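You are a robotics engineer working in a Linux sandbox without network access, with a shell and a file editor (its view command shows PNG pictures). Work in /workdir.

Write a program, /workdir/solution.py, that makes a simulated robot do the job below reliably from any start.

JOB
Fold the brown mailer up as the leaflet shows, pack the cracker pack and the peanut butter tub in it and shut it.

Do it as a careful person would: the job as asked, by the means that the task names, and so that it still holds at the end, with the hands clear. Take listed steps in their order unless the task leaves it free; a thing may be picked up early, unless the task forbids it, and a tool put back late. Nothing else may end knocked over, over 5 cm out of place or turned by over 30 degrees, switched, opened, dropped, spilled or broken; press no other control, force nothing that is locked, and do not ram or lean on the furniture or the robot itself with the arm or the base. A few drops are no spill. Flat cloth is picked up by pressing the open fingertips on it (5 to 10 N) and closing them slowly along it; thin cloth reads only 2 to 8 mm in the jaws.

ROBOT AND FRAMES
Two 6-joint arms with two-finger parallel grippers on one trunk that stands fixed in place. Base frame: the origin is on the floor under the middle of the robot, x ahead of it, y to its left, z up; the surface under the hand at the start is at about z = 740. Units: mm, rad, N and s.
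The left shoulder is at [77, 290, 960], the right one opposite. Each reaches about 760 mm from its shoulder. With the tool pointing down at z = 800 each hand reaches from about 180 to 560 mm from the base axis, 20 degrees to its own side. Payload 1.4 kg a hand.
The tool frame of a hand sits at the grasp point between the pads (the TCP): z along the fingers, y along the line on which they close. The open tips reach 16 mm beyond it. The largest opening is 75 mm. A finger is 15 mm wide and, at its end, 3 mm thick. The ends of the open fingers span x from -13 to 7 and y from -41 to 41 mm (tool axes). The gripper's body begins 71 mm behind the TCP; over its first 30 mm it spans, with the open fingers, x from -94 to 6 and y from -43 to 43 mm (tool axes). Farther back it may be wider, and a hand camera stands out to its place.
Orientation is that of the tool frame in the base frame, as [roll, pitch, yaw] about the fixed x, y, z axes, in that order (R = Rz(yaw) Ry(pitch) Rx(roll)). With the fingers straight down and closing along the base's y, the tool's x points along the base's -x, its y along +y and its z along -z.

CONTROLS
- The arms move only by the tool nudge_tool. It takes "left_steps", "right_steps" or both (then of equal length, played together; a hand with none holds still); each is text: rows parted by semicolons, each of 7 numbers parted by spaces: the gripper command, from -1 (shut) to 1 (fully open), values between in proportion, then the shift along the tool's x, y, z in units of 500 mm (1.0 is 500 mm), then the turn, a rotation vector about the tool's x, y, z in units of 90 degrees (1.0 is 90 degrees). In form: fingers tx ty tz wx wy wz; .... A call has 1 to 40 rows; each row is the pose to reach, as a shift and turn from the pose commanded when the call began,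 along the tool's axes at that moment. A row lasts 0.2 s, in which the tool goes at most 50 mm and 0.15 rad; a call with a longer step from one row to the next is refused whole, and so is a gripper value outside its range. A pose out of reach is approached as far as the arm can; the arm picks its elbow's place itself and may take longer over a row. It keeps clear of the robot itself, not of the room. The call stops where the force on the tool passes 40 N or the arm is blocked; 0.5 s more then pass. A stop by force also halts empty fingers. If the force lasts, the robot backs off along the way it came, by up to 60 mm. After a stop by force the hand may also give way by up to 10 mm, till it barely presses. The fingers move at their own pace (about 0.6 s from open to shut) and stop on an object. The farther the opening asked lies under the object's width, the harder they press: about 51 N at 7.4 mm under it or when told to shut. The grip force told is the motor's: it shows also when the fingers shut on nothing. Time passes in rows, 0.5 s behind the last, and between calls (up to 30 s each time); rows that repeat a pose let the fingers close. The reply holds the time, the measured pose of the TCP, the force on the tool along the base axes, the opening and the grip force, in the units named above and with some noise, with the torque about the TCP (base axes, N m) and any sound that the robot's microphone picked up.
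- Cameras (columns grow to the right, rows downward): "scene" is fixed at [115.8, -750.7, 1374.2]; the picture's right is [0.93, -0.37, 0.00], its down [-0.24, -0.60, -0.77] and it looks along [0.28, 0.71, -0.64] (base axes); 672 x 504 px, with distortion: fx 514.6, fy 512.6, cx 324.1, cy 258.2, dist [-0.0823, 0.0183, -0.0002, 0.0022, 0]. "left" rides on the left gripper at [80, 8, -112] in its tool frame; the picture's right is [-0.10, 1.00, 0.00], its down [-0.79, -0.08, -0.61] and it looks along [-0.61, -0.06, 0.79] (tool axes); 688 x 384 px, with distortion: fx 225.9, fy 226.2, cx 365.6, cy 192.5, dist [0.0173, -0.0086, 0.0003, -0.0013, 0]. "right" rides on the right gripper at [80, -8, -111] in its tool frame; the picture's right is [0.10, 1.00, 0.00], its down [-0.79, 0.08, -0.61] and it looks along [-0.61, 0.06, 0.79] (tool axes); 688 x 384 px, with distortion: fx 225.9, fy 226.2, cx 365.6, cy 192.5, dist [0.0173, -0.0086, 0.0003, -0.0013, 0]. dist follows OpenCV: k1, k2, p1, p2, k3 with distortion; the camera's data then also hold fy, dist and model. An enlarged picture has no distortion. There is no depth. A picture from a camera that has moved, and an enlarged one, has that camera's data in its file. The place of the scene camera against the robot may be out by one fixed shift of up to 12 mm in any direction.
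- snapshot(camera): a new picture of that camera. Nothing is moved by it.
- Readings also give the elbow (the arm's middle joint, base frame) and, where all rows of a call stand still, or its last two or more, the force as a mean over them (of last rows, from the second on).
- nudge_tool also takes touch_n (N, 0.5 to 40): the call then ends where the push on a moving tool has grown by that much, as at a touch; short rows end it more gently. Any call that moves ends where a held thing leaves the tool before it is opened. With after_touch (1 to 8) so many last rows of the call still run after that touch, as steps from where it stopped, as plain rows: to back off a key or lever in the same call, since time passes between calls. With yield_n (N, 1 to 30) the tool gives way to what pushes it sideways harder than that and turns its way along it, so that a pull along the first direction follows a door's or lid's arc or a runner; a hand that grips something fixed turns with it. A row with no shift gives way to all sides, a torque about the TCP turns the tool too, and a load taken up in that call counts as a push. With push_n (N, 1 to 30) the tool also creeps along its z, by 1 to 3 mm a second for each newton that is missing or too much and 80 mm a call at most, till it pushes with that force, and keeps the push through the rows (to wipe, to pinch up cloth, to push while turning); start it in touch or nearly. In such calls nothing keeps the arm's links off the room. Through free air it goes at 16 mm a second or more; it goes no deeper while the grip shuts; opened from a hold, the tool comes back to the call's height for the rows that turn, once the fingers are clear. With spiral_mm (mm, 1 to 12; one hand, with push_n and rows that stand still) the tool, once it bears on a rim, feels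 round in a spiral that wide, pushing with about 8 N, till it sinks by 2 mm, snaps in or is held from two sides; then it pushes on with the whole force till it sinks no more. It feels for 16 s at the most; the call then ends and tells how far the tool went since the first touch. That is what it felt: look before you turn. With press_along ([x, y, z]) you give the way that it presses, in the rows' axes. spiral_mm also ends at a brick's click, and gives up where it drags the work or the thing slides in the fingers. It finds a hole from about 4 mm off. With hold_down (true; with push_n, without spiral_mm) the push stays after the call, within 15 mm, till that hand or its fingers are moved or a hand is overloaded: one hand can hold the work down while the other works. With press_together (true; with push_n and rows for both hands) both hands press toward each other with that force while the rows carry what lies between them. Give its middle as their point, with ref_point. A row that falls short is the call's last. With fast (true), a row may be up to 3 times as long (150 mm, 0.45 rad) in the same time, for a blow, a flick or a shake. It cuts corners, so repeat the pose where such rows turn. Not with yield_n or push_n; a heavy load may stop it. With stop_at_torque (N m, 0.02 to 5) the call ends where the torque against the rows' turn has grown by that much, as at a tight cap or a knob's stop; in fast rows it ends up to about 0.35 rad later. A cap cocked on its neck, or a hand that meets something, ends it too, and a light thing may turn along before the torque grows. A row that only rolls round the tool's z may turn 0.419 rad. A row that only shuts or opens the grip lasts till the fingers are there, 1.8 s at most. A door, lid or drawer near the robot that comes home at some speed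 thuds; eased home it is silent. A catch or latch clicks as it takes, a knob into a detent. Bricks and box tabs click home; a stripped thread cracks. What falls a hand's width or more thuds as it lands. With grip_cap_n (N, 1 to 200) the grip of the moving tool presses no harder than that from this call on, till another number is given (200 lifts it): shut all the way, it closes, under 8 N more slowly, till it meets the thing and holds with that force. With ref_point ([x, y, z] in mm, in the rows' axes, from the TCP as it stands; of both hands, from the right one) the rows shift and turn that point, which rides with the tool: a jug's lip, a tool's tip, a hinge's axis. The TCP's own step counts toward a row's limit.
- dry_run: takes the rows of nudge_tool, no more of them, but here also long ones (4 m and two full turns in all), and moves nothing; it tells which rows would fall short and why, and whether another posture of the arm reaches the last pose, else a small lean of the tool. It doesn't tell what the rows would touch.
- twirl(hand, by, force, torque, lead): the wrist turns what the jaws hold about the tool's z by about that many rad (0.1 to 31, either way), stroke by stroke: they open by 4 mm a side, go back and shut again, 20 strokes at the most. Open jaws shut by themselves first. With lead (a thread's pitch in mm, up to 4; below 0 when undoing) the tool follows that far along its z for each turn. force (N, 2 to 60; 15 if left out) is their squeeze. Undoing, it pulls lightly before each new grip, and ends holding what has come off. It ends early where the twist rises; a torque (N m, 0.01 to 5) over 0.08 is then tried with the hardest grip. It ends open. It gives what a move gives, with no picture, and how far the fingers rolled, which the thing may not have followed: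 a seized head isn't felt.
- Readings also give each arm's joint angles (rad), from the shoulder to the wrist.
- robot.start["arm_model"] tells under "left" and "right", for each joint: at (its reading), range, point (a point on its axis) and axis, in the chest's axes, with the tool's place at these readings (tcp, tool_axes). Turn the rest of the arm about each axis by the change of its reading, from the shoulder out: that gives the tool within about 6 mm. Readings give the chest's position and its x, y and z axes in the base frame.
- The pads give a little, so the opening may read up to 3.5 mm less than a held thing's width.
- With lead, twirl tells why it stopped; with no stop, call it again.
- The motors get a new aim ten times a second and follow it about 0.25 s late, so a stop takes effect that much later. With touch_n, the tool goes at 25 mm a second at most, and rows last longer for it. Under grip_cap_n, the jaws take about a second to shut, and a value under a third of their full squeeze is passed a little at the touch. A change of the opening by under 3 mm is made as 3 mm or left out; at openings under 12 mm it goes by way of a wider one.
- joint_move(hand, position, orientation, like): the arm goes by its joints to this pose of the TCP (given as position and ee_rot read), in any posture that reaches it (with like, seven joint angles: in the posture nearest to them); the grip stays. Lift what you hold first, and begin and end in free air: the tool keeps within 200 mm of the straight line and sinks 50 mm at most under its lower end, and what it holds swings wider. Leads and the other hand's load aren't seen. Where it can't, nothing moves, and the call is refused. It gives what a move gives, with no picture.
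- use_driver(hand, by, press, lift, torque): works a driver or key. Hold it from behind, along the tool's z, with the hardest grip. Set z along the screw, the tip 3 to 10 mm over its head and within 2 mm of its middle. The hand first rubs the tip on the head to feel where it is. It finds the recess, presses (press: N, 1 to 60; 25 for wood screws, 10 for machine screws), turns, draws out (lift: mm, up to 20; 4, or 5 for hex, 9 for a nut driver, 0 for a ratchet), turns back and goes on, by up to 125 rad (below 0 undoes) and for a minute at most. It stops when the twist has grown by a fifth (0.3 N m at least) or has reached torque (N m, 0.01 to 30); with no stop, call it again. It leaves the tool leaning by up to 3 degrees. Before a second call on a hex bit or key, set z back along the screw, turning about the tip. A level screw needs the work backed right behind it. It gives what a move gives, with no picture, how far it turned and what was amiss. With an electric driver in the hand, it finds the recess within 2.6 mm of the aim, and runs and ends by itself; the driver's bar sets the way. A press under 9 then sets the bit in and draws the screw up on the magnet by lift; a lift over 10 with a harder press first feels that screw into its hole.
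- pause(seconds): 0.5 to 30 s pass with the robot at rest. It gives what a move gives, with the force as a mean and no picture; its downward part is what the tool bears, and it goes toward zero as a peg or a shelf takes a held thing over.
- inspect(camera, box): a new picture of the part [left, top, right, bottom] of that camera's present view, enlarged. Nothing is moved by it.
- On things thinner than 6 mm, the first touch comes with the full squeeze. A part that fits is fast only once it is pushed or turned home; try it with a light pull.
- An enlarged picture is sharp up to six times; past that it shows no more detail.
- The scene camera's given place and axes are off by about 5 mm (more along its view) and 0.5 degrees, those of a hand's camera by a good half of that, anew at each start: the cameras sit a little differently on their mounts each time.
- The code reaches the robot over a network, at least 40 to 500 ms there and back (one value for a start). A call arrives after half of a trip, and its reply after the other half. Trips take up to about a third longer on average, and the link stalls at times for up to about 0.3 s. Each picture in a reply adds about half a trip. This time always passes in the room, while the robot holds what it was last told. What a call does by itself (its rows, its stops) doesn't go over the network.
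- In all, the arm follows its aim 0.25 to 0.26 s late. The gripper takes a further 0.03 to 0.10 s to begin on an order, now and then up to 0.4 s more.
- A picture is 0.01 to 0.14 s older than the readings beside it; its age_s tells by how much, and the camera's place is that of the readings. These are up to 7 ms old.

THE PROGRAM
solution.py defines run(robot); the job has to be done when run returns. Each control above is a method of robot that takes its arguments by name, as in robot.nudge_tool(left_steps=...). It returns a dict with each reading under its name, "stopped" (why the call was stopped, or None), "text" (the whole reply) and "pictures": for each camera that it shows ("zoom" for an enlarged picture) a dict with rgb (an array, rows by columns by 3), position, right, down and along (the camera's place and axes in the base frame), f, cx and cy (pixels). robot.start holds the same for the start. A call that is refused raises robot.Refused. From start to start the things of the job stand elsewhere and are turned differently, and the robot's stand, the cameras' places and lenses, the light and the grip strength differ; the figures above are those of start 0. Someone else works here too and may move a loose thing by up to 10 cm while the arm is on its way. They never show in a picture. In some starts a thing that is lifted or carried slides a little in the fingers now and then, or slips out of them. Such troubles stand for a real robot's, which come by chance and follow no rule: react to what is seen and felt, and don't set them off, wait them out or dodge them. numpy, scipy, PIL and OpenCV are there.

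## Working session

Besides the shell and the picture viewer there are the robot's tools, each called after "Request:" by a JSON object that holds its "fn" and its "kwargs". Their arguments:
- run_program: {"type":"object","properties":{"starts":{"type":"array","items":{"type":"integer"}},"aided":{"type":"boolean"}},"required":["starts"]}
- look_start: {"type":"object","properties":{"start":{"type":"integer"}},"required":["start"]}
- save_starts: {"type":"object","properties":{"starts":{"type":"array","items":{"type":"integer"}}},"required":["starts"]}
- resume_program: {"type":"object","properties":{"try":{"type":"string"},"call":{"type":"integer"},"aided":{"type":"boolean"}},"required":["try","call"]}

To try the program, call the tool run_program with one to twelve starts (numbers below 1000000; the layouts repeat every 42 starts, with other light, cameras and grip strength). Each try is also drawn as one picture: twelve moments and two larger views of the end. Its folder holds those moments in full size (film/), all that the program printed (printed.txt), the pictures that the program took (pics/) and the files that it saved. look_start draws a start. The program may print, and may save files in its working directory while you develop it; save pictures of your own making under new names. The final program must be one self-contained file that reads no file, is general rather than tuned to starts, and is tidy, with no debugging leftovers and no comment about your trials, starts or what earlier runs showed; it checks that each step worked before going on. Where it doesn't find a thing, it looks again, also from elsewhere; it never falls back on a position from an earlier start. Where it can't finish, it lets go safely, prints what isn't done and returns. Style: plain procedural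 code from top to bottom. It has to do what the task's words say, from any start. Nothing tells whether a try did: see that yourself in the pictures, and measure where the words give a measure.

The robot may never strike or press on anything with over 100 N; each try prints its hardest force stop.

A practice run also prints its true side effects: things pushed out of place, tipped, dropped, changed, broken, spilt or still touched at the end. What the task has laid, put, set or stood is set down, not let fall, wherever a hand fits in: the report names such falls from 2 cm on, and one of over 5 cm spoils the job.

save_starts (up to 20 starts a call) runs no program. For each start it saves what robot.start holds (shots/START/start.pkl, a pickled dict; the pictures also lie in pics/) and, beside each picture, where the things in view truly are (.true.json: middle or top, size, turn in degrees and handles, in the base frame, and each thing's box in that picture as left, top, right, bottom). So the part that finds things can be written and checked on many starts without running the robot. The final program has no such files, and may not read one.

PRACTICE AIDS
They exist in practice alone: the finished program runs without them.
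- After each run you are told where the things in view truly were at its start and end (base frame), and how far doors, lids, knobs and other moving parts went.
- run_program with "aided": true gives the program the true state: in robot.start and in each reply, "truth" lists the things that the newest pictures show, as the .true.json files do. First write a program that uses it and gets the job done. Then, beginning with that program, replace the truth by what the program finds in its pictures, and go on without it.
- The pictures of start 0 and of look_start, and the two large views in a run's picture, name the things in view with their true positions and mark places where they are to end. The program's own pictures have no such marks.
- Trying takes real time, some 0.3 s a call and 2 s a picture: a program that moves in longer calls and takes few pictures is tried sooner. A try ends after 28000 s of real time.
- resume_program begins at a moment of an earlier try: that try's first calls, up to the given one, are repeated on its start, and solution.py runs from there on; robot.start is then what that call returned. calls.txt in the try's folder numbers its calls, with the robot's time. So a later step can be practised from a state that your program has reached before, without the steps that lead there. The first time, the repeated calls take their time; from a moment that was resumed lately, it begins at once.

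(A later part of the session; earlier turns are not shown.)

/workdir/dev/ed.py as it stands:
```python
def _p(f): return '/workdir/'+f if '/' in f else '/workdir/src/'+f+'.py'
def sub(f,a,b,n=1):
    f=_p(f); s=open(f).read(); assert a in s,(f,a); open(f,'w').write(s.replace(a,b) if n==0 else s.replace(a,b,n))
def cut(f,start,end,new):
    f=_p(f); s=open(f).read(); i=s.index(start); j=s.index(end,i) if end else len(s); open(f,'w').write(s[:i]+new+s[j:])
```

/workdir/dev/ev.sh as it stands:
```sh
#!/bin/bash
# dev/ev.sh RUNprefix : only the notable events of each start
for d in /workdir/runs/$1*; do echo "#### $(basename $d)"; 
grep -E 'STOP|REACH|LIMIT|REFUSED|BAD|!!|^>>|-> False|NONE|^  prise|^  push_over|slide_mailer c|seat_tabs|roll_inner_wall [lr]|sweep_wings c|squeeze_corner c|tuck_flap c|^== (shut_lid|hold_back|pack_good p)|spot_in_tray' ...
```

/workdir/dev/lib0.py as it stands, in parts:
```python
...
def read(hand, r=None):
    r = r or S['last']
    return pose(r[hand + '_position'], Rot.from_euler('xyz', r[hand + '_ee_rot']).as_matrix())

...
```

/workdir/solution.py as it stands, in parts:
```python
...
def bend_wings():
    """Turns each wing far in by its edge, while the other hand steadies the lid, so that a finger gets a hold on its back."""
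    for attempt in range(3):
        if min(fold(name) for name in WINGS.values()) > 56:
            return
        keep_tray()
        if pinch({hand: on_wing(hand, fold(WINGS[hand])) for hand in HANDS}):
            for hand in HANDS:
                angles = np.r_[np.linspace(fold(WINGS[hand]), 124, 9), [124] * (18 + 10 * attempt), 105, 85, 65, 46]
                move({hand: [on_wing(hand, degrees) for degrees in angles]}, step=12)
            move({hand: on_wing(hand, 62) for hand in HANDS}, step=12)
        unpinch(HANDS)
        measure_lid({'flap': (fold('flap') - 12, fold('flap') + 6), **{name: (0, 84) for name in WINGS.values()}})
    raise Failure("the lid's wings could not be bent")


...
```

```bash
cd /workdir && python3 dev/goods.py 112 2>&1 | tail -30; dev/ev.sh 112 2>&1 | head -40; python3 dev/rolls.py 112 2>&1 | tail -30
```

```text
112_168 c lay c303 uv -37 -27 rel   1  -4 | p lay c330 uv -37  53 rel   5  -1 ['lw=93', 'rw=86']
112_171 c lay c309 uv -32 -31 rel   1   0 | p lay c332 uv -38  49 rel  -1  -5 ['lw=94', 'rw=88']
112_173 c lay c335 uv -37 -24 rel   3  -3 | p lay c369 uv -36  50 rel  -2  -4 ['lw=88', 'rw=87']
112_174 c lay c275 uv -36 -24 rel  -1  -1 | p lay c298 uv -38  57 rel   3  -2 ['lw=86', 'rw=89']
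112_175 c lay c308 uv -38 -26 rel   2   2 | p lay c331 uv -33  53 rel   0  -3 ['lw=90', 'rw=90']
112_176 c lay c287 uv -36 -27 rel   1  -2 | p lay c310 uv -38  48 rel   5  -2 ['lw=94', 'rw=90']
112_181 c lay c273 uv -37 -24 rel   9  -3 | p lay c296 uv -34  54 rel   2  -1 ['lw=90', 'rw=86']
112_182 c lay c273 uv -33 -24 rel   1   0 ['lw=96', 'rw=90']
112_184 c lay c320 uv -36 -25 rel  -1  -2 | p lay c343 uv -37  52 rel   1  -2 ['lw=92', 'rw=92']
112_185 c lay c345 uv -33 -26 rel  -1   1 | p lay c368 uv -36  50 rel   5   0 ['lw=90', 'rw=93']
112_186 c lay c312 uv -35 -25 rel   0   1 ['lw=90', 'rw=88']
112_187 c lay c307 uv -40 -23 rel   2  -2 | p lay c330 uv -36  49 rel   3  -1 ['lw=90', 'rw=88']
#### 112_start168
 prise left left back ear c51 box [282 -11 -1] lbe=20
 push_over left c62 box [282 -11 -1] lbe=93
 prise right right back ear c74 box [281 -10 -1] rbe=20
 push_over right c85 box [281 -10 -1] rbe=93
 prise right front c134 box [379 -1 0] F=15
 prise right front c147 box [380 -1 0] F=25
 push_over right c161 box [384 -2 2] F=93 lfe=-42 rfe=-42
== hold_back_wall t=426 c214 box [390 -1 0] F=89 B=88
 look c224 r ok [0.73] 1s(93) ro=51(89)!! rt=62(55)!! ri=1(11)!!
 roll_inner_wall right -> True c227 box [387 4 -2] rt=77 ri=93
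 seat_tabs right -> True c230 box [386 5 -2] rt=80 ri=100
 roll_inner_wall left -> True c259 box [387 3 -3] lt=77 li=93
 seat_tabs left -> True c265 box [387 3 -3] lt=80 li=100
 look c292 lr ok [0.75] 0s rt=86(92)!! ri=94(87)!! li=94(90)
 look c302 r ok [0.59] 0s rt=86(92)!! ri=94(87)!! li=94(90)
 look c310 r ok [0.83] 0s L=4(-0) rt=86(92)!! ri=94(87)!! li=94(90)
 good c311 cracke spot_in_tray<berth_good [-0.5 1.7 -0.9] true [384. -28. 752. -90.]
 look c315 lr ok [0.76] 0s rt=86(92)!! ri=94(87)!! li=94(90)
 look c329 l ok [0.74] 0s L=3(-0) rt=86(92)!! ri=94(87)!! li=94(90)
 look c337 l ok [0.82] 0s rt=86(92)!! ri=94(87)!! li=94(90)
 good c338 peanut spot_in_tray<berth_good [-2.8 0.7 0. ] true [ 383. 56. 755. -112.]
== pack_good peanut butter tub t=666 c339 box [381 0 0] F=89 B=89 lt=90 li=90 rt=92 ri=87
 look c342 lr ok [0.79] 1s L=1(-0) rt=86(92)!! ri=94(87)!! li=94(90)
 look c359 lr ok [0.82] 2s T=-4(-0) rt=86(92)!! ri=94(87)!! lw=62(62) rw=62(62)
 look c375 lr ok [0.82] 1s L=4(-1) T=66(67) rt=86(92)!! ri=94(88)!!
 look c387 lr ok [0.83] 2s L=3(-1) rt=86(92)!! ri=94(88)!! lw=95(93) rw=88(86)
 look c393 l ok [0.87] 1s L=16(13) T=122(125) rt=86(92)!! ri=94(88)!!
 look c396 l ok [0.85] 1s L=69(65) T=98(104)!! rt=86(92)!! ri=94(88)!! lw=97(93)
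 look c402 lr ok [0.73] 1s L=94(91) T=83(89)!! rt=86(92)!! ri=94(88)!! lw=97(93)
== shut_lid t=799 c402 box [382 4 -1] F=89 B=91 L=91 T=89 lt=89 li=90 lw=93 rt=92 ri=88 rw=89
>> The mailer is folded, packed and shut.
#### 112_start171
 prise left left back ear c52 box [360 -8 2] lbe=20
 push_over left c63 box [360 -8 2] lbe=92
 prise right right back ear c76 box [360 -8 2] rbe=21
 push_over right c87 box [360 -8 2] rbe=94
 prise right front c136 box [383 -2 0] F=16
 prise right front c149 box [384 -2 0] F=28
 push_over right c161 box [387 -3 1] F=93 lfe=-42 rfe=-42
168 r c215 FB 89/88 ears 90/90 | brk FB 89/88 90/91 top 89/98/22 [-7  6 -4] | roll FB 89/89 89/77/94 [-1  5 -3] | n 5 80/100
168 l c247 FB 88/89 ears 90/93 | brk FB 88/89 91/92 top 88/99/20 [0 0 0] | roll FB 89/89 89/77/93 [ 2 -2  0] | n 8 80/100
171 r c216 FB 89/87 ears 92/89 | brk FB 89/87 92/92 top 90/100/14 [-7  6 -4] | roll FB 89/88 89/76/96 [-4  6 -4] | n 9 80/100
171 l c252 FB 88/88 ears 91/92 | brk FB 89/88 91/91 top 88/98/19 [-1 -1  1] | roll FB 89/88 90/80/87 [ 0 -2  0] | n 8 82/99
173 r c219 FB 89/87 ears 89/90 | brk FB 89/88 90/91 top 89/98/17 [-10   7  -5] | roll FB 89/88 89/77/93 [-4  6 -4] | n 11 83/98
173 l c257 FB 88/89 ears 90/93 | brk FB 88/89 90/91 top 88/98/27 [-1  0  1] | roll FB 88/89 89/78/92 [ 0 -1  0] | n 30 80/100
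174 r c176 FB 89/85 ears 92/90 | brk FB 89/86 94/92 top 90/97/12 [-8  6 -5] | roll FB 89/86 90/80/87 [-6  6 -4] | n 12 80/100
174 l c215 FB 88/87 ears 89/94 | brk FB 88/87 91/91 top 88/98/24 [-1 -1  1] | roll FB 88/87 89/77/93 [ 1 -2  1] | n 11 80/100
175 r c218 FB 89/88 ears 89/90 | brk FB 89/88 90/90 top 89/98/19 [-8  6 -5] | roll FB 89/89 90/75/96 [-5  6 -6] | n 8 81/100
175 l c253 FB 88/89 ears 89/93 | brk FB 88/89 90/92 top 89/98/30 [0 0 0] | roll FB 88/89 89/78/92 [ 1 -1  0] | n 8 80/100
176 r c201 FB 89/85 ears 90/89 | brk FB 89/86 90/91 top 89/98/23 [-8  7 -5] | roll FB 89/87 90/78/91 [-7  6 -5] | n 9 80/100
176 l c237 FB 89/88 ears 92/94 | brk FB 89/88 92/92 top 89/98/27 [0 0 0] | roll FB 89/88 90/82/85 [0 0 0] | n 5 81/100
181 r c180 FB 89/85 ears 91/92 | brk FB 89/86 91/91 top 89/98/14 [-8  6 -5] | roll FB 89/87 90/79/89 [-7  6 -4] | n 11 80/100
181 l c218 FB 89/87 ears 88/94 | brk FB 89/87 92/91 top 88/98/23 [-1 -1  0] | roll FB 89/87 90/70/109 [ 3 -2 -1] | n 6 80/100
182 r c181 FB 89/85 ears 90/91 | brk FB 89/86 91/92 top 90/98/16 [-6  5 -4] | roll FB 89/87 89/80/88 [-5  5 -4] | n 9 80/100
182 l c217 FB 89/88 ears 91/92 | brk FB 89/88 90/91 top 88/99/23 [0 0 0] | roll FB 89/88 89/78/92 [ 2 -2 -1] | n 6 80/100
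184 r c220 FB 90/89 ears 94/89 | brk FB 90/89 94/94 top 90/99/17 [-7  6 -4] | roll FB 90/90 89/77/94 [-3  6 -5] | n 16 80/100
184 l c263 FB 90/90 ears 92/93 | brk FB 90/90 92/92 top 89/99/27 [-1  0  0] | roll FB 90/90 89/78/92 [ 1 -1 -1] | n 6 80/100
185 r c255 FB 90/88 ears 92/89 | brk FB 90/88 92/91 top 88/98/18 [-7  5 -4] | roll FB 90/89 90/74/97 [-4  7 -4] | n 7 82/99
185 l c289 FB 90/89 ears 90/93 | brk FB 90/89 92/92 top 89/99/29 [-1  0  0] | roll FB 90/89 90/74/97 [ 0 -1  0] | n 8 81/100
186 r c214 FB 89/86 ears 90/90 | brk FB 89/86 90/91 top 90/99/13 [-8  6 -4] | roll FB 88/87 90/80/99 [ 0  5 -2] | n 15 85/95
186 l c256 FB 89/87 ears 91/93 | brk FB 89/87 91/91 top 88/99/21 [0 0 1] | roll FB 89/87 90/69/109 [ 3 -2  0] | n 8 80/100
187 r c212 FB 90/87 ears 89/90 | brk FB 90/88 90/90 top 89/99/20 [-9  7 -5] | roll FB 90/88 90/75/96 [-6  7 -5] | n 10 80/100
187 l c249 FB 89/89 ears 90/93 | brk FB 89/89 90/91 top 89/99/29 [-1  0  0] | roll FB 89/89 90/80/88 [ 0 -1  0] | n 10 80/100
```

```bash
cd /workdir && python3 - <<'E'
exec(open('/workdir/dev/ed.py').read())
sub('k_lid','''"""Turns each wing far in by its edge, while the other hand steadies the lid, so that a finger gets a hold on its back."""''','''"""Turns each wing far in by its edge, so that a finger gets a hold on its back. The other hand steadies the lid."""''')
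E
cat src/*.py > solution.py && python3 -m py_compile solution.py && python3 -m pyflakes solution.py 2>&1 | head; wc solution.py; grep -n "open(\|import \|truth" solution.py; cp solution.py dev/old/clean_v3.py
```

```text
python3.13: No module named pyflakes
 1826 10761 82908 solution.py
1:import re
3:import cv2
4:import numpy as np
5:from scipy.optimize import least_squares
6:from scipy.spatial.distance import cdist
7:from scipy.spatial.transform import Rotation
```

Request:
{"fn": "run_program", "kwargs": {"starts": [30,31,32,33,34,35,36,37,38,39,40,41], "aided": false}}

```text
start 30: the program ran to its end; ended at 849 s after 424 calls; force stops 0; side effects: none; picture: runs/113_start30/film.png
truly, at the start (base frame, mm): brown mailer middle [345.0, -78.0, 741.0], turned -72.0 degrees; cracker pack middle [477.0, -382.0, 749.0], turned 63.0 degrees; brown mailer inside top [349.0, -76.0, 743.0], turned -72.0 degrees; peanut butter tub middle [449.0, 250.0, 752.0], turned -124.0 degrees; orange t-shirt middle [365.0, -778.0, 768.0], its own corners (two of the hem, then the upper outer ends) [[367.0, -734.0, 742.0], [355.0, -804.0, 741.0], [431.0, -755.0, 751.0], [395.0, -704.0, 741.0]], the middle of its top edge [399.0, -722.0, 754.0], 19% lying open; brown mailer right inner wall middle [414.0, -285.0, 741.0], turned to 0.0 degrees (shut 90.0, open 0.0); brown mailer right front ear middle [293.0, -237.0, 741.0], turned to -0.0 degrees (shut 90.0, open 0.0); brown mailer right wall top middle [402.0, -249.0, 741.0], turned to 0.0 degrees (shut 90.0, open 0.0); brown mailer left inner wall middle [276.0, 130.0, 741.0], turned to 0.0 degrees (shut 90.0, open 0.0); brown mailer right outer wall middle [390.0, -213.0, 741.0], turned to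 0.0 degrees (shut 90.0, open 0.0); brown mailer left wall top middle [288.0, 94.0, 741.0], turned to 0.0 degrees (shut 90.0, open 0.0); brown mailer left back ear middle [397.0, 82.0, 741.0], turned to 0.0 degrees (shut 90.0, open 0.0)
truly, at the end (base frame, mm): brown mailer left wall top middle [367.0, 111.0, 811.0], turned to 86.1 degrees (shut 90.0, open 0.0); brown mailer right wall top middle [370.0, -99.0, 811.0], turned to 89.7 degrees (shut 90.0, open 0.0); brown mailer left outer wall middle [367.0, 114.0, 776.0], turned to 89.6 degrees (shut 90.0, open 0.0); brown mailer right outer wall middle [370.0, -103.0, 776.0], turned to 89.6 degrees (shut 90.0, open 0.0); brown mailer left inner wall middle [367.0, 107.0, 777.0], turned to 93.3 degrees (shut 90.0, open 0.0); brown mailer left lid wing middle [367.0, 103.0, 782.0], turned to 89.2 degrees (shut 90.0, open 0.0); brown mailer right inner wall middle [370.0, -96.0, 777.0], turned to 89.7 degrees (shut 90.0, open 0.0); brown mailer lid middle [368.0, 6.0, 808.0], turned to 90.9 degrees (shut 90.0, open 0.0); brown mailer front wall middle [301.0, 5.0, 776.0], turned to 89.2 degrees (shut 90.0, open 0.0); brown mailer tuck flap middle [304.0, 5.0, 775.0], turned to 88.7 degrees (shut 90.0, open 0.0); brown mailer back wall middle [434.0, 7.0, 776.0], turned to 91.1 degrees (shut 90.0, open 0.0)
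truly, parts that move: brown mailer right inner wall turns from 90 (shut) to 0 (open) degrees: 0 at the start, -0.1 to 110.4 on the way, 89.7 at the end; brown mailer right front ear turns from 90 (shut) to 0 (open) degrees: -0 at the start, -41.7 to 163.9 on the way, 89.6 at the end; brown mailer right wall top turns from 90 (shut) to 0 (open) degrees: 0 at the start, 0 to 99.2 on the way, 89.7 at the end; brown mailer left inner wall turns from 90 (shut) to 0 (open) degrees: 0 at the start, -0.1 to 110.7 on the way, 93.3 at the end; brown mailer right outer wall turns from 90 (shut) to 0 (open) degrees: 0 at the start, 0 to 90.4 on the way, 89.6 at the end; brown mailer left wall top turns from 90 (shut) to 0 (open) degrees: 0 at the start, 0 to 98.6 on the way, 86.1 at the end; brown mailer left back ear turns from 90 (shut) to 0 (open) degrees: 0 at the start, 0 to 136.3 on the way, 89.6 at the end; brown mailer left outer wall turns from 90 (shut) to 0 (open) degrees: 0 at the start, 0 to 90.4 on the way, 89.6 at the end
The mailer is folded, packed and shut.

start 31: the program ran to its end; ended at 864 s after 385 calls; force stops 0; side effects: none; picture: runs/113_start31/film.png
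truly, at the start (base frame, mm): brown mailer middle [462.0, -98.0, 741.0], turned -113.0 degrees; cracker pack middle [460.0, -461.0, 749.0], turned 120.0 degrees; brown mailer inside top [466.0, -99.0, 743.0], turned -113.0 degrees; peanut butter tub middle [498.0, 245.0, 752.0], turned -71.0 degrees; brown mailer left front ear middle [422.0, 65.0, 741.0], turned to -0.0 degrees (shut 90.0, open 0.0); brown mailer front wall middle [369.0, -59.0, 741.0], turned to 0.0 degrees (shut 90.0, open 0.0); brown mailer right front ear middle [318.0, -184.0, 741.0], turned to -0.0 degrees (shut 90.0, open 0.0); brown mailer left outer wall middle [517.0, 34.0, 741.0], turned to 0.0 degrees (shut 90.0, open 0.0); brown mailer left wall top middle [532.0, 69.0, 741.0], turned to 0.0 degrees (shut 90.0, open 0.0); brown mailer left inner wall middle [546.0, 104.0, 741.0], turned to 0.0 degrees (shut 90.0, open 0.0); brown mailer right outer wall middle [407.0, -230.0, 741.0], turned to 0.0 degrees (shut 90.0, open 0.0); brown mailer right wall top middle [393.0, -265.0, 741.0], turned to 0.0 degrees (shut 90.0, open 0.0); brown mailer right inner wall middle [378.0, -299.0, 741.0], turned to 0.0 degrees (shut 90.0, open 0.0); brown mailer left back ear middle [606.0, -11.0, 741.0], turned to 0.0 degrees (shut 90.0, open 0.0); brown mailer right back ear middle [502.0, -261.0, 741.0], turned to 0.0 degrees (shut 90.0, open 0.0); brown mailer back wall middle [555.0, -137.0, 741.0], turned to -0.0 degrees (shut 90.0, open 0.0)
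truly, at the end (base frame, mm): brown mailer middle [392.0, -3.0, 741.0], turned -90.0 degrees; brown mailer right wall top middle [392.0, -108.0, 811.0], turned to 87.9 degrees (shut 90.0, open 0.0); brown mailer left wall top middle [393.0, 103.0, 811.0], turned to 85.6 degrees (shut 90.0, open 0.0); brown mailer right outer wall middle [392.0, -111.0, 776.0], turned to 89.6 degrees (shut 90.0, open 0.0); brown mailer right inner wall middle [392.0, -104.0, 777.0], turned to 91.5 degrees (shut 90.0, open 0.0); brown mailer left outer wall middle [393.0, 106.0, 776.0], turned to 89.6 degrees (shut 90.0, open 0.0); brown mailer left inner wall middle [393.0, 99.0, 777.0], turned to 93.8 degrees (shut 90.0, open 0.0); brown mailer left lid wing middle [393.0, 95.0, 782.0], turned to 89.2 degrees (shut 90.0, open 0.0); brown mailer lid middle [393.0, -3.0, 808.0], turned to 90.9 degrees (shut 90.0, open 0.0); brown mailer front wall middle [325.0, -2.0, 776.0], turned to 89.2 degrees (shut 90.0, open 0.0); brown mailer tuck flap middle [328.0, -2.0, 775.0], turned to 88.7 degrees (shut 90.0, open 0.0); brown mailer back wall middle [458.0, -3.0, 776.0], turned to 91.1 degrees (shut 90.0, open 0.0)
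truly, parts that move: brown mailer left front ear turns from 90 (shut) to 0 (open) degrees: -0 at the start, -40.8 to 166.3 on the way, 89.6 at the end; brown mailer front wall turns from 90 (shut) to 0 (open) degrees: 0 at the start, 0 to 148.1 on the way, 89.2 at the end; brown mailer right front ear turns from 90 (shut) to 0 (open) degrees: -0 at the start, -41 to 162.8 on the way, 89.6 at the end; brown mailer left outer wall turns from 90 (shut) to 0 (open) degrees: 0 at the start, -0.1 to 90.4 on the way, 89.6 at the end; brown mailer left wall top turns from 90 (shut) to 0 (open) degrees: 0 at the start, 0 to 98.7 on the way, 85.6 at the end; brown mailer left inner wall turns from 90 (shut) to 0 (open) degrees: 0 at the start, -0.1 to 110 on the way, 93.8 at the end; brown mailer right outer wall turns from 90 (shut) to 0 (open) degrees: 0 at the start, -0.1 to 90.4 on the way, 89.6 at the end; brown mailer right wall top turns from 90 (shut) to 0 (open) degrees: 0 at the start, 0 to 98.8 on the way, 87.9 at the end
The mailer is folded, packed and shut.

start 32: the program ran to its end; ended at 757 s after 384 calls; force stops 0; side effects: none; picture: runs/113_start32/film.png
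truly, at the start (base frame, mm): brown mailer middle [407.0, 29.0, 741.0], turned -71.0 degrees; cracker pack middle [458.0, -394.0, 749.0], turned -91.0 degrees; brown mailer inside top [411.0, 31.0, 743.0], turned -71.0 degrees; peanut butter tub middle [503.0, 291.0, 752.0], turned -101.0 degrees; brown mailer left front ear middle [269.0, 125.0, 741.0], turned to -0.0 degrees (shut 90.0, open 0.0); brown mailer right front ear middle [356.0, -130.0, 741.0], turned to -0.0 degrees (shut 90.0, open 0.0); brown mailer left outer wall middle [361.0, 165.0, 741.0], turned to 0.0 degrees (shut 90.0, open 0.0); brown mailer left wall top middle [349.0, 201.0, 741.0], turned to 0.0 degrees (shut 90.0, open 0.0); brown mailer front wall middle [311.0, -3.0, 741.0], turned to 0.0 degrees (shut 90.0, open 0.0); brown mailer right wall top middle [465.0, -142.0, 741.0], turned to 0.0 degrees (shut 90.0, open 0.0); brown mailer right inner wall middle [477.0, -177.0, 741.0], turned to 0.0 degrees (shut 90.0, open 0.0); brown mailer right outer wall middle [453.0, -106.0, 741.0], turned to 0.0 degrees (shut 90.0, open 0.0); brown mailer left inner wall middle [337.0, 236.0, 741.0], turned to 0.0 degrees (shut 90.0, open 0.0); brown mailer left back ear middle [458.0, 189.0, 741.0], turned to 0.0 degrees (shut 90.0, open 0.0); brown mailer back wall middle [503.0, 62.0, 741.0], turned to -0.0 degrees (shut 90.0, open 0.0); brown mailer right back ear middle [544.0, -67.0, 741.0], turned to 0.0 degrees (shut 90.0, open 0.0)
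truly, at the end (base frame, mm): brown mailer right wall top middle [380.0, -118.0, 811.0], turned to 88.9 degrees (shut 90.0, open 0.0); brown mailer right outer wall middle [380.0, -121.0, 776.0], turned to 89.6 degrees (shut 90.0, open 0.0); brown mailer right inner wall middle [380.0, -114.0, 777.0], turned to 90.5 degrees (shut 90.0, open 0.0); brown mailer left wall top middle [382.0, 92.0, 810.0], turned to 91.7 degrees (shut 90.0, open 0.0); brown mailer left outer wall middle [382.0, 96.0, 776.0], turned to 89.6 degrees (shut 90.0, open 0.0); brown mailer left inner wall middle [382.0, 89.0, 776.0], turned to 87.7 degrees (shut 90.0, open 0.0); brown mailer left lid wing middle [382.0, 84.0, 782.0], turned to 91.3 degrees (shut 90.0, open 0.0); brown mailer lid middle [381.0, -13.0, 808.0], turned to 90.9 degrees (shut 90.0, open 0.0); brown mailer front wall middle [314.0, -12.0, 776.0], turned to 89.2 degrees (shut 90.0, open 0.0); brown mailer tuck flap middle [317.0, -12.0, 775.0], turned to 88.7 degrees (shut 90.0, open 0.0); brown mailer back wall middle [447.0, -13.0, 776.0], turned to 91.1 degrees (shut 90.0, open 0.0)
truly, parts that move: brown mailer left front ear turns from 90 (shut) to 0 (open) degrees: -0 at the start, -41.1 to 167 on the way, 89.6 at the end; brown mailer right front ear turns from 90 (shut) to 0 (open) degrees: -0 at the start, -41.1 to 162.4 on the way, 89.6 at the end; brown mailer left outer wall turns from 90 (shut) to 0 (open) degrees: 0 at the start, 0 to 90.4 on the way, 89.6 at the end; brown mailer left wall top turns from 90 (shut) to 0 (open) degrees: 0 at the start, 0 to 98.6 on the way, 91.7 at the end; brown mailer front wall turns from 90 (shut) to 0 (open) degrees: 0 at the start, 0 to 150.9 on the way, 89.2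 at the end; brown mailer right wall top turns from 90 (shut) to 0 (open) degrees: 0 at the start, 0 to 98.8 on the way, 88.9 at the end; brown mailer right inner wall turns from 90 (shut) to 0 (open) degrees: 0 at the start, -0.1 to 101.8 on the way, 90.5 at the end; brown mailer right outer wall turns from 90 (shut) to 0 (open) degrees: 0 at the start, 0 to 90.4 on the way, 89.6 at the end
The mailer is folded, packed and shut.

start 33: the program ran to its end; ended at 949 s after 466 calls; force stops 0; side effects: none; picture: runs/113_start33/film.png
truly, at the start (base frame, mm): brown mailer middle [486.0, -119.0, 741.0], turned -127.0 degrees; cracker pack middle [533.0, -478.0, 749.0], turned 74.0 degrees; brown mailer inside top [489.0, -121.0, 743.0], turned -127.0 degrees; peanut butter tub middle [564.0, 174.0, 752.0], turned -96.0 degrees; brown mailer right wall top middle [377.0, -264.0, 741.0], turned to 0.0 degrees (shut 90.0, open 0.0); brown mailer right inner wall middle [355.0, -293.0, 741.0], turned to 0.0 degrees (shut 90.0, open 0.0); brown mailer right outer wall middle [400.0, -233.0, 741.0], turned to 0.0 degrees (shut 90.0, open 0.0); brown mailer right front ear middle [325.0, -167.0, 741.0], turned to -0.0 degrees (shut 90.0, open 0.0); brown mailer right back ear middle [485.0, -287.0, 741.0], turned to 0.0 degrees (shut 90.0, open 0.0); brown mailer front wall middle [405.0, -59.0, 741.0], turned to 0.0 degrees (shut 90.0, open 0.0); brown mailer back wall middle [567.0, -180.0, 741.0], turned to -0.0 degrees (shut 90.0, open 0.0); brown mailer right lid wing middle [573.0, -338.0, 741.0], turned to 0.0 degrees (shut 90.0, open 0.0); brown mailer lid middle [646.0, -239.0, 741.0], turned to 0.0 degrees (shut 90.0, open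 0.0); brown mailer left front ear middle [487.0, 49.0, 741.0], turned to -0.0 degrees (shut 90.0, open 0.0); brown mailer left outer wall middle [572.0, -5.0, 741.0], turned to 0.0 degrees (shut 90.0, open 0.0); brown mailer left back ear middle [647.0, -71.0, 741.0], turned to 0.0 degrees (shut 90.0, open 0.0)
truly, at the end (base frame, mm): brown mailer right wall top middle [390.0, -130.0, 810.0], turned to 90.8 degrees (shut 90.0, open 0.0); brown mailer right outer wall middle [390.0, -133.0, 776.0], turned to 89.6 degrees (shut 90.0, open 0.0); brown mailer right inner wall middle [390.0, -126.0, 776.0], turned to 88.6 degrees (shut 90.0, open 0.0); brown mailer left wall top middle [412.0, 79.0, 811.0], turned to 84.2 degrees (shut 90.0, open 0.0); brown mailer left outer wall middle [413.0, 83.0, 776.0], turned to 89.6 degrees (shut 90.0, open 0.0); brown mailer left inner wall middle [412.0, 75.0, 777.0], turned to 95.2 degrees (shut 90.0, open 0.0); brown mailer left lid wing middle [412.0, 71.0, 782.0], turned to 90.9 degrees (shut 90.0, open 0.0); brown mailer lid middle [401.0, -25.0, 808.0], turned to 90.9 degrees (shut 90.0, open 0.0); brown mailer front wall middle [335.0, -18.0, 776.0], turned to 89.2 degrees (shut 90.0, open 0.0); brown mailer tuck flap middle [338.0, -18.0, 775.0], turned to 88.7 degrees (shut 90.0, open 0.0); brown mailer back wall middle [467.0, -32.0, 776.0], turned to 91.1 degrees (shut 90.0, open 0.0)
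truly, parts that move: brown mailer right wall top turns from 90 (shut) to 0 (open) degrees: 0 at the start, 0 to 98.7 on the way, 90.8 at the end; brown mailer right inner wall turns from 90 (shut) to 0 (open) degrees: 0 at the start, -0.1 to 99 on the way, 88.6 at the end; brown mailer right outer wall turns from 90 (shut) to 0 (open) degrees: 0 at the start, 0 to 90.4 on the way, 89.6 at the end; brown mailer right front ear turns from 90 (shut) to 0 (open) degrees: -0 at the start, -40.3 to 160.1 on the way, 89.6 at the end; brown mailer right back ear turns from 90 (shut) to 0 (open) degrees: 0 at the start, -0.1 to 171.3 on the way, 89.6 at the end; brown mailer front wall turns from 90 (shut) to 0 (open) degrees: 0 at the start, 0 to 146.9 on the way, 89.2 at the end; brown mailer back wall turns from 90 (shut) to 0 (open) degrees: -0 at the start, -0.4 to 91.1 on the way, 91.1 at the end; brown mailer right lid wing turns from 90 (shut) to 0 (open) degrees: 0 at the start, -2.2 to 162.2 on the way, 89.2 at the end
The mailer is folded, packed and shut.

start 34: the program ran to its end; ended at 981 s after 405 calls; force stops 2, the hardest at 40 N; side effects: none; picture: runs/113_start34/film.png
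truly, at the start (base frame, mm): brown mailer middle [435.0, -10.0, 741.0], turned -60.0 degrees; cracker pack middle [464.0, -374.0, 749.0], turned 114.0 degrees; brown mailer inside top [438.0, -8.0, 743.0], turned -60.0 degrees; peanut butter tub middle [494.0, 348.0, 752.0], turned -100.0 degrees; brown mailer left wall top middle [344.0, 146.0, 741.0], turned to 0.0 degrees (shut 90.0, open 0.0); brown mailer left inner wall middle [325.0, 179.0, 741.0], turned to 0.0 degrees (shut 90.0, open 0.0); brown mailer left outer wall middle [363.0, 114.0, 741.0], turned to 0.0 degrees (shut 90.0, open 0.0); brown mailer left front ear middle [281.0, 57.0, 741.0], turned to -0.0 degrees (shut 90.0, open 0.0); brown mailer left back ear middle [453.0, 157.0, 741.0], turned to 0.0 degrees (shut 90.0, open 0.0); brown mailer front wall middle [348.0, -61.0, 741.0], turned to 0.0 degrees (shut 90.0, open 0.0); brown mailer right front ear middle [417.0, -177.0, 741.0], turned to -0.0 degrees (shut 90.0, open 0.0); brown mailer back wall middle [522.0, 41.0, 741.0], turned to -0.0 degrees (shut 90.0, open 0.0); brown mailer left lid wing middle [547.0, 198.0, 741.0], turned to 0.0 degrees (shut 90.0, open 0.0); brown mailer right outer wall middle [507.0, -133.0, 741.0], turned to 0.0 degrees (shut 90.0, open 0.0); brown mailer right wall top middle [526.0, -166.0, 741.0], turned to 0.0 degrees (shut 90.0, open 0.0); brown mailer right inner wall middle [545.0, -198.0, 741.0], turned to 0.0 degrees (shut 90.0, open 0.0)
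truly, at the end (base frame, mm): brown mailer middle [391.0, 15.0, 741.0], turned -90.0 degrees; brown mailer left wall top middle [392.0, 121.0, 811.0], turned to 88.1 degrees (shut 90.0, open 0.0); brown mailer right wall top middle [391.0, -90.0, 811.0], turned to 88.5 degrees (shut 90.0, open 0.0); brown mailer left outer wall middle [392.0, 124.0, 776.0], turned to 89.6 degrees (shut 90.0, open 0.0); brown mailer left inner wall middle [392.0, 117.0, 777.0], turned to 91.3 degrees (shut 90.0, open 0.0); brown mailer left lid wing middle [392.0, 111.0, 782.0], turned to 92.0 degrees (shut 90.0, open 0.0); brown mailer right outer wall middle [391.0, -93.0, 776.0], turned to 89.6 degrees (shut 90.0, open 0.0); brown mailer right inner wall middle [391.0, -86.0, 777.0], turned to 90.9 degrees (shut 90.0, open 0.0); brown mailer lid middle [392.0, 15.0, 808.0], turned to 90.9 degrees (shut 90.0, open 0.0); brown mailer front wall middle [325.0, 16.0, 776.0], turned to 89.2 degrees (shut 90.0, open 0.0); brown mailer tuck flap middle [328.0, 16.0, 775.0], turned to 88.7 degrees (shut 90.0, open 0.0); brown mailer back wall middle [457.0, 15.0, 776.0], turned to 91.1 degrees (shut 90.0, open 0.0); orange t-shirt middle [415.0, -678.0, 768.0], its own corners (two of the hem, then the upper outer ends) [[417.0, -634.0, 742.0], [405.0, -704.0, 741.0], [481.0, -655.0, 751.0], [445.0, -604.0, 741.0]], the middle of its top edge [449.0, -622.0, 754.0], 19% lying open
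truly, parts that move: brown mailer left wall top turns from 90 (shut) to 0 (open) degrees: 0 at the start, 0 to 96.4 on the way, 88.1 at the end; brown mailer left inner wall turns from 90 (shut) to 0 (open) degrees: 0 at the start, -0.1 to 110.7 on the way, 91.3 at the end; brown mailer left outer wall turns from 90 (shut) to 0 (open) degrees: 0 at the start, 0 to 90.4 on the way, 89.6 at the end; brown mailer left front ear turns from 90 (shut) to 0 (open) degrees: -0 at the start, -40.9 to 163.9 on the way, 89.6 at the end; brown mailer left back ear turns from 90 (shut) to 0 (open) degrees: 0 at the start, -0.1 to 167.3 on the way, 89.6 at the end; brown mailer front wall turns from 90 (shut) to 0 (open) degrees: 0 at the start, 0 to 148.1 on the way, 89.2 at the end; brown mailer right front ear turns from 90 (shut) to 0 (open) degrees: -0 at the start, -40.9 to 162.2 on the way, 89.6 at the end; brown mailer back wall turns from 90 (shut) to 0 (open) degrees: -0 at the start, -0.1 to 91.1 on the way, 91.1 at the end
The mailer is folded, packed and shut.

start 35: the program ran to its end; ended at 937 s after 439 calls; force stops 0; side effects: none; picture: runs/113_start35/film.png
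truly, at the start (base frame, mm): brown mailer middle [349.0, -90.0, 741.0], turned -66.0 degrees; cracker pack middle [389.0, -435.0, 749.0], turned 110.0 degrees; brown mailer inside top [353.0, -88.0, 743.0], turned -66.0 degrees; peanut butter tub middle [411.0, 225.0, 752.0], turned -101.0 degrees; brown mailer left outer wall middle [292.0, 41.0, 741.0], turned to 0.0 degrees (shut 90.0, open 0.0); brown mailer left wall top middle [276.0, 76.0, 741.0], turned to 0.0 degrees (shut 90.0, open 0.0); brown mailer left inner wall middle [261.0, 110.0, 741.0], turned to 0.0 degrees (shut 90.0, open 0.0); brown mailer left front ear middle [204.0, -7.0, 741.0], turned to -0.0 degrees (shut 90.0, open 0.0); brown mailer right front ear middle [313.0, -254.0, 741.0], turned to -0.0 degrees (shut 90.0, open 0.0); brown mailer left back ear middle [386.0, 74.0, 741.0], turned to 0.0 degrees (shut 90.0, open 0.0); brown mailer right outer wall middle [407.0, -221.0, 741.0], turned to 0.0 degrees (shut 90.0, open 0.0); brown mailer right wall top middle [423.0, -255.0, 741.0], turned to 0.0 degrees (shut 90.0, open 0.0); brown mailer front wall middle [257.0, -131.0, 741.0], turned to 0.0 degrees (shut 90.0, open 0.0); brown mailer right inner wall middle [438.0, -289.0, 741.0], turned to 0.0 degrees (shut 90.0, open 0.0); brown mailer back wall middle [442.0, -49.0, 741.0], turned to -0.0 degrees (shut 90.0, open 0.0); brown mailer left lid wing middle [484.0, 104.0, 741.0], turned to 0.0 degrees (shut 90.0, open 0.0)
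truly, at the end (base frame, mm): brown mailer right wall top middle [379.0, -107.0, 811.0], turned to 85.3 degrees (shut 90.0, open 0.0); brown mailer left wall top middle [381.0, 104.0, 811.0], turned to 84.8 degrees (shut 90.0, open 0.0); brown mailer right outer wall middle [379.0, -110.0, 776.0], turned to 89.6 degrees (shut 90.0, open 0.0); brown mailer right inner wall middle [380.0, -103.0, 777.0], turned to 94.1 degrees (shut 90.0, open 0.0); brown mailer left outer wall middle [381.0, 107.0, 776.0], turned to 89.6 degrees (shut 90.0, open 0.0); brown mailer left inner wall middle [381.0, 100.0, 777.0], turned to 94.6 degrees (shut 90.0, open 0.0); brown mailer left lid wing middle [381.0, 95.0, 782.0], turned to 90.1 degrees (shut 90.0, open 0.0); brown mailer lid middle [381.0, -2.0, 808.0], turned to 90.9 degrees (shut 90.0, open 0.0); brown mailer front wall middle [313.0, -1.0, 776.0], turned to 89.2 degrees (shut 90.0, open 0.0); brown mailer tuck flap middle [316.0, -1.0, 775.0], turned to 88.7 degrees (shut 90.0, open 0.0); brown mailer back wall middle [446.0, -2.0, 776.0], turned to 91.1 degrees (shut 90.0, open 0.0)
truly, parts that move: brown mailer left outer wall turns from 90 (shut) to 0 (open) degrees: 0 at the start, 0 to 90.4 on the way, 89.6 at the end; brown mailer left wall top turns from 90 (shut) to 0 (open) degrees: 0 at the start, 0 to 98.3 on the way, 84.8 at the end; brown mailer left inner wall turns from 90 (shut) to 0 (open) degrees: 0 at the start, -0.1 to 109.9 on the way, 94.6 at the end; brown mailer left front ear turns from 90 (shut) to 0 (open) degrees: -0 at the start, -41.6 to 166.2 on the way, 89.6 at the end; brown mailer right front ear turns from 90 (shut) to 0 (open) degrees: -0 at the start, -41.5 to 165.2 on the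 way, 89.6 at the end; brown mailer left back ear turns from 90 (shut) to 0 (open) degrees: 0 at the start, -0.1 to 151 on the way, 89.6 at the end; brown mailer right outer wall turns from 90 (shut) to 0 (open) degrees: 0 at the start, 0 to 90.4 on the way, 89.6 at the end; brown mailer right wall top turns from 90 (shut) to 0 (open) degrees: 0 at the start, 0 to 98.6 on the way, 85.3 at the end
The mailer is folded, packed and shut.

start 36: the program ran to its end; ended at 886 s after 385 calls; force stops 0; side effects: none; picture: runs/113_start36/film.png
truly, at the start (base frame, mm): brown mailer middle [390.0, -159.0, 741.0], turned -68.0 degrees; cracker pack middle [460.0, -483.0, 749.0], turned 171.0 degrees; brown mailer inside top [394.0, -157.0, 743.0], turned -68.0 degrees; peanut butter tub middle [421.0, 176.0, 752.0], turned -75.0 degrees; brown mailer left inner wall middle [310.0, 44.0, 741.0], turned to 0.0 degrees (shut 90.0, open 0.0); brown mailer left wall top middle [323.0, 9.0, 741.0], turned to 0.0 degrees (shut 90.0, open 0.0); brown mailer left outer wall middle [337.0, -26.0, 741.0], turned to 0.0 degrees (shut 90.0, open 0.0); brown mailer left front ear middle [248.0, -70.0, 741.0], turned to -0.0 degrees (shut 90.0, open 0.0); brown mailer left back ear middle [433.0, 4.0, 741.0], turned to 0.0 degrees (shut 90.0, open 0.0); brown mailer front wall middle [296.0, -196.0, 741.0], turned to 0.0 degrees (shut 90.0, open 0.0); brown mailer back wall middle [484.0, -121.0, 741.0], turned to -0.0 degrees (shut 90.0, open 0.0); brown mailer left lid wing middle [532.0, 30.0, 741.0], turned to 0.0 degrees (shut 90.0, open 0.0); brown mailer right front ear middle [347.0, -321.0, 741.0], turned to -0.0 degrees (shut 90.0, open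 0.0); brown mailer lid middle [576.0, -85.0, 741.0], turned to 0.0 degrees (shut 90.0, open 0.0); brown mailer right inner wall middle [471.0, -361.0, 741.0], turned to 0.0 degrees (shut 90.0, open 0.0); brown mailer right outer wall middle [443.0, -292.0, 741.0], turned to 0.0 degrees (shut 90.0, open 0.0)
truly, at the end (base frame, mm): brown mailer right wall top middle [345.0, -127.0, 810.0], turned to 91.6 degrees (shut 90.0, open 0.0); brown mailer right outer wall middle [344.0, -130.0, 776.0], turned to 89.6 degrees (shut 90.0, open 0.0); brown mailer right inner wall middle [345.0, -123.0, 776.0], turned to 87.8 degrees (shut 90.0, open 0.0); brown mailer right lid wing middle [346.0, -118.0, 782.0], turned to 92.1 degrees (shut 90.0, open 0.0); brown mailer left wall top middle [364.0, 83.0, 811.0], turned to 86.5 degrees (shut 90.0, open 0.0); brown mailer left outer wall middle [364.0, 86.0, 776.0], turned to 89.6 degrees (shut 90.0, open 0.0); brown mailer left inner wall middle [363.0, 79.0, 777.0], turned to 92.8 degrees (shut 90.0, open 0.0); brown mailer left lid wing middle [363.0, 75.0, 782.0], turned to 89.6 degrees (shut 90.0, open 0.0); brown mailer lid middle [354.0, -22.0, 808.0], turned to 90.9 degrees (shut 90.0, open 0.0); brown mailer front wall middle [287.0, -16.0, 776.0], turned to 89.2 degrees (shut 90.0, open 0.0); brown mailer tuck flap middle [290.0, -16.0, 775.0], turned to 88.7 degrees (shut 90.0, open 0.0); brown mailer back wall middle [420.0, -28.0, 776.0], turned to 91.1 degrees (shut 90.0, open 0.0)
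truly, parts that move: brown mailer left inner wall turns from 90 (shut) to 0 (open) degrees: 0 at the start, -0.1 to 110.1 on the way, 92.8 at the end; brown mailer left wall top turns from 90 (shut) to 0 (open) degrees: 0 at the start, 0 to 98.5 on the way, 86.5 at the end; brown mailer left outer wall turns from 90 (shut) to 0 (open) degrees: 0 at the start, 0 to 90.4 on the way, 89.6 at the end; brown mailer left front ear turns from 90 (shut) to 0 (open) degrees: -0 at the start, -46.5 to 170 on the way, 89.6 at the end; brown mailer left back ear turns from 90 (shut) to 0 (open) degrees: 0 at the start, 0 to 160.7 on the way, 89.6 at the end; brown mailer front wall turns from 90 (shut) to 0 (open) degrees: 0 at the start, 0 to 152.8 on the way, 89.2 at the end; brown mailer back wall turns from 90 (shut) to 0 (open) degrees: -0 at the start, -0.1 to 91.1 on the way, 91.1 at the end; brown mailer left lid wing turns from 90 (shut) to 0 (open) degrees: 0 at the start, 0 to 160.6 on the way, 89.6 at the end
The mailer is folded, packed and shut.

start 37: the program ran to its end; ended at 803 s after 386 calls; force stops 0; side effects: none; picture: runs/113_start37/film.png
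truly, at the start (base frame, mm): brown mailer middle [434.0, -24.0, 741.0], turned -61.0 degrees; cracker pack middle [530.0, -475.0, 749.0], turned -38.0 degrees; brown mailer inside top [438.0, -22.0, 743.0], turned -61.0 degrees; peanut butter tub middle [458.0, 262.0, 752.0], turned -90.0 degrees; brown mailer left outer wall middle [364.0, 101.0, 741.0], turned to 0.0 degrees (shut 90.0, open 0.0); brown mailer left front ear middle [281.0, 45.0, 741.0], turned to -0.0 degrees (shut 90.0, open 0.0); brown mailer left wall top middle [346.0, 134.0, 741.0], turned to 0.0 degrees (shut 90.0, open 0.0); brown mailer right front ear middle [413.0, -191.0, 741.0], turned to -0.0 degrees (shut 90.0, open 0.0); brown mailer left inner wall middle [328.0, 167.0, 741.0], turned to 0.0 degrees (shut 90.0, open 0.0); brown mailer front wall middle [346.0, -73.0, 741.0], turned to 0.0 degrees (shut 90.0, open 0.0); brown mailer left back ear middle [455.0, 142.0, 741.0], turned to 0.0 degrees (shut 90.0, open 0.0); brown mailer right outer wall middle [504.0, -149.0, 741.0], turned to 0.0 degrees (shut 90.0, open 0.0); brown mailer right wall top middle [522.0, -182.0, 741.0], turned to 0.0 degrees (shut 90.0, open 0.0); brown mailer right inner wall middle [540.0, -215.0, 741.0], turned to 0.0 degrees (shut 90.0, open 0.0); brown mailer back wall middle [522.0, 25.0, 741.0], turned to -0.0 degrees (shut 90.0, open 0.0); brown mailer left lid wing middle [550.0, 182.0, 741.0], turned to 0.0 degrees (shut 90.0, open 0.0)
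truly, at the end (base frame, mm): brown mailer middle [381.0, -6.0, 741.0], turned -92.0 degrees; brown mailer right wall top middle [378.0, -111.0, 811.0], turned to 87.6 degrees (shut 90.0, open 0.0); brown mailer left wall top middle [384.0, 100.0, 811.0], turned to 87.2 degrees (shut 90.0, open 0.0); brown mailer right outer wall middle [378.0, -114.0, 776.0], turned to 89.6 degrees (shut 90.0, open 0.0); brown mailer left outer wall middle [384.0, 103.0, 776.0], turned to 89.6 degrees (shut 90.0, open 0.0); brown mailer right inner wall middle [378.0, -107.0, 777.0], turned to 91.8 degrees (shut 90.0, open 0.0); brown mailer left inner wall middle [384.0, 96.0, 777.0], turned to 92.2 degrees (shut 90.0, open 0.0); brown mailer left lid wing middle [384.0, 92.0, 782.0], turned to 89.2 degrees (shut 90.0, open 0.0); brown mailer lid middle [381.0, -6.0, 808.0], turned to 90.9 degrees (shut 90.0, open 0.0); brown mailer front wall middle [314.0, -4.0, 776.0], turned to 89.2 degrees (shut 90.0, open 0.0); brown mailer tuck flap middle [317.0, -4.0, 775.0], turned to 88.7 degrees (shut 90.0, open 0.0); brown mailer back wall middle [447.0, -8.0, 776.0], turned to 91.1 degrees (shut 90.0, open 0.0)
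truly, parts that move: brown mailer left outer wall turns from 90 (shut) to 0 (open) degrees: 0 at the start, -0.1 to 90.4 on the way, 89.6 at the end; brown mailer left front ear turns from 90 (shut) to 0 (open) degrees: -0 at the start, -41.6 to 164.7 on the way, 89.6 at the end; brown mailer left wall top turns from 90 (shut) to 0 (open) degrees: 0 at the start, -0.1 to 97 on the way, 87.2 at the end; brown mailer right front ear turns from 90 (shut) to 0 (open) degrees: -0 at the start, -41.6 to 163.8 on the way, 89.6 at the end; brown mailer left inner wall turns from 90 (shut) to 0 (open) degrees: 0 at the start, -0.1 to 110 on the way, 92.2 at the end; brown mailer front wall turns from 90 (shut) to 0 (open) degrees: 0 at the start, 0 to 150 on the way, 89.2 at the end; brown mailer left back ear turns from 90 (shut) to 0 (open) degrees: 0 at the start, -0.1 to 172 on the way, 89.6 at the end; brown mailer right outer wall turns from 90 (shut) to 0 (open) degrees: 0 at the start, 0 to 90.4 on the way, 89.6 at the end
The mailer is folded, packed and shut.

start 38: the program ran to its end; ended at 873 s after 406 calls; force stops 0; side effects: none; picture: runs/113_start38/film.png
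truly, at the start (base frame, mm): brown mailer middle [336.0, 59.0, 741.0], turned -64.0 degrees; cracker pack middle [380.0, -317.0, 749.0], turned -56.0 degrees; brown mailer inside top [339.0, 60.0, 743.0], turned -64.0 degrees; peanut butter tub middle [359.0, 348.0, 752.0], turned -85.0 degrees; brown mailer right front ear middle [305.0, -106.0, 741.0], turned to -0.0 degrees (shut 90.0, open 0.0); brown mailer right outer wall middle [398.0, -70.0, 741.0], turned to 0.0 degrees (shut 90.0, open 0.0); brown mailer right wall top middle [415.0, -104.0, 741.0], turned to 0.0 degrees (shut 90.0, open 0.0); brown mailer left back ear middle [367.0, 224.0, 741.0], turned to 0.0 degrees (shut 90.0, open 0.0); brown mailer right inner wall middle [431.0, -138.0, 741.0], turned to 0.0 degrees (shut 90.0, open 0.0); brown mailer left outer wall middle [273.0, 187.0, 741.0], turned to 0.0 degrees (shut 90.0, open 0.0); brown mailer left wall top middle [257.0, 221.0, 741.0], turned to 0.0 degrees (shut 90.0, open 0.0); brown mailer front wall middle [245.0, 15.0, 741.0], turned to 0.0 degrees (shut 90.0, open 0.0); brown mailer left inner wall middle [241.0, 255.0, 741.0], turned to 0.0 degrees (shut 90.0, open 0.0); brown mailer left lid wing middle [464.0, 257.0, 741.0], turned to 0.0 degrees (shut 90.0, open 0.0); brown mailer back wall middle [427.0, 103.0, 741.0], turned to -0.0 degrees (shut 90.0, open 0.0); brown mailer right back ear middle [484.0, -19.0, 741.0], turned to 0.0 degrees (shut 90.0, open 0.0)
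truly, at the end (base frame, mm): brown mailer middle [382.0, 4.0, 741.0], turned -91.0 degrees; brown mailer left wall top middle [383.0, 110.0, 811.0], turned to 88.1 degrees (shut 90.0, open 0.0); brown mailer right wall top middle [380.0, -101.0, 811.0], turned to 85.1 degrees (shut 90.0, open 0.0); brown mailer left outer wall middle [383.0, 113.0, 776.0], turned to 89.6 degrees (shut 90.0, open 0.0); brown mailer left inner wall middle [383.0, 106.0, 777.0], turned to 91.3 degrees (shut 90.0, open 0.0); brown mailer left lid wing middle [383.0, 99.0, 782.0], turned to 94.3 degrees (shut 90.0, open 0.0); brown mailer right outer wall middle [380.0, -104.0, 776.0], turned to 89.6 degrees (shut 90.0, open 0.0); brown mailer right inner wall middle [380.0, -97.0, 777.0], turned to 94.2 degrees (shut 90.0, open 0.0); brown mailer lid middle [382.0, 4.0, 808.0], turned to 90.9 degrees (shut 90.0, open 0.0); brown mailer front wall middle [315.0, 5.0, 776.0], turned to 89.2 degrees (shut 90.0, open 0.0); brown mailer tuck flap middle [318.0, 5.0, 775.0], turned to 88.7 degrees (shut 90.0, open 0.0); orange t-shirt middle [315.0, -678.0, 768.0], its own corners (two of the hem, then the upper outer ends) [[317.0, -634.0, 742.0], [305.0, -704.0, 741.0], [381.0, -655.0, 751.0], [345.0, -604.0, 741.0]], the middle of its top edge [349.0, -622.0, 754.0], 19% lying open; brown mailer back wall middle [447.0, 4.0, 776.0], turned to 91.1 degrees (shut 90.0, open 0.0)
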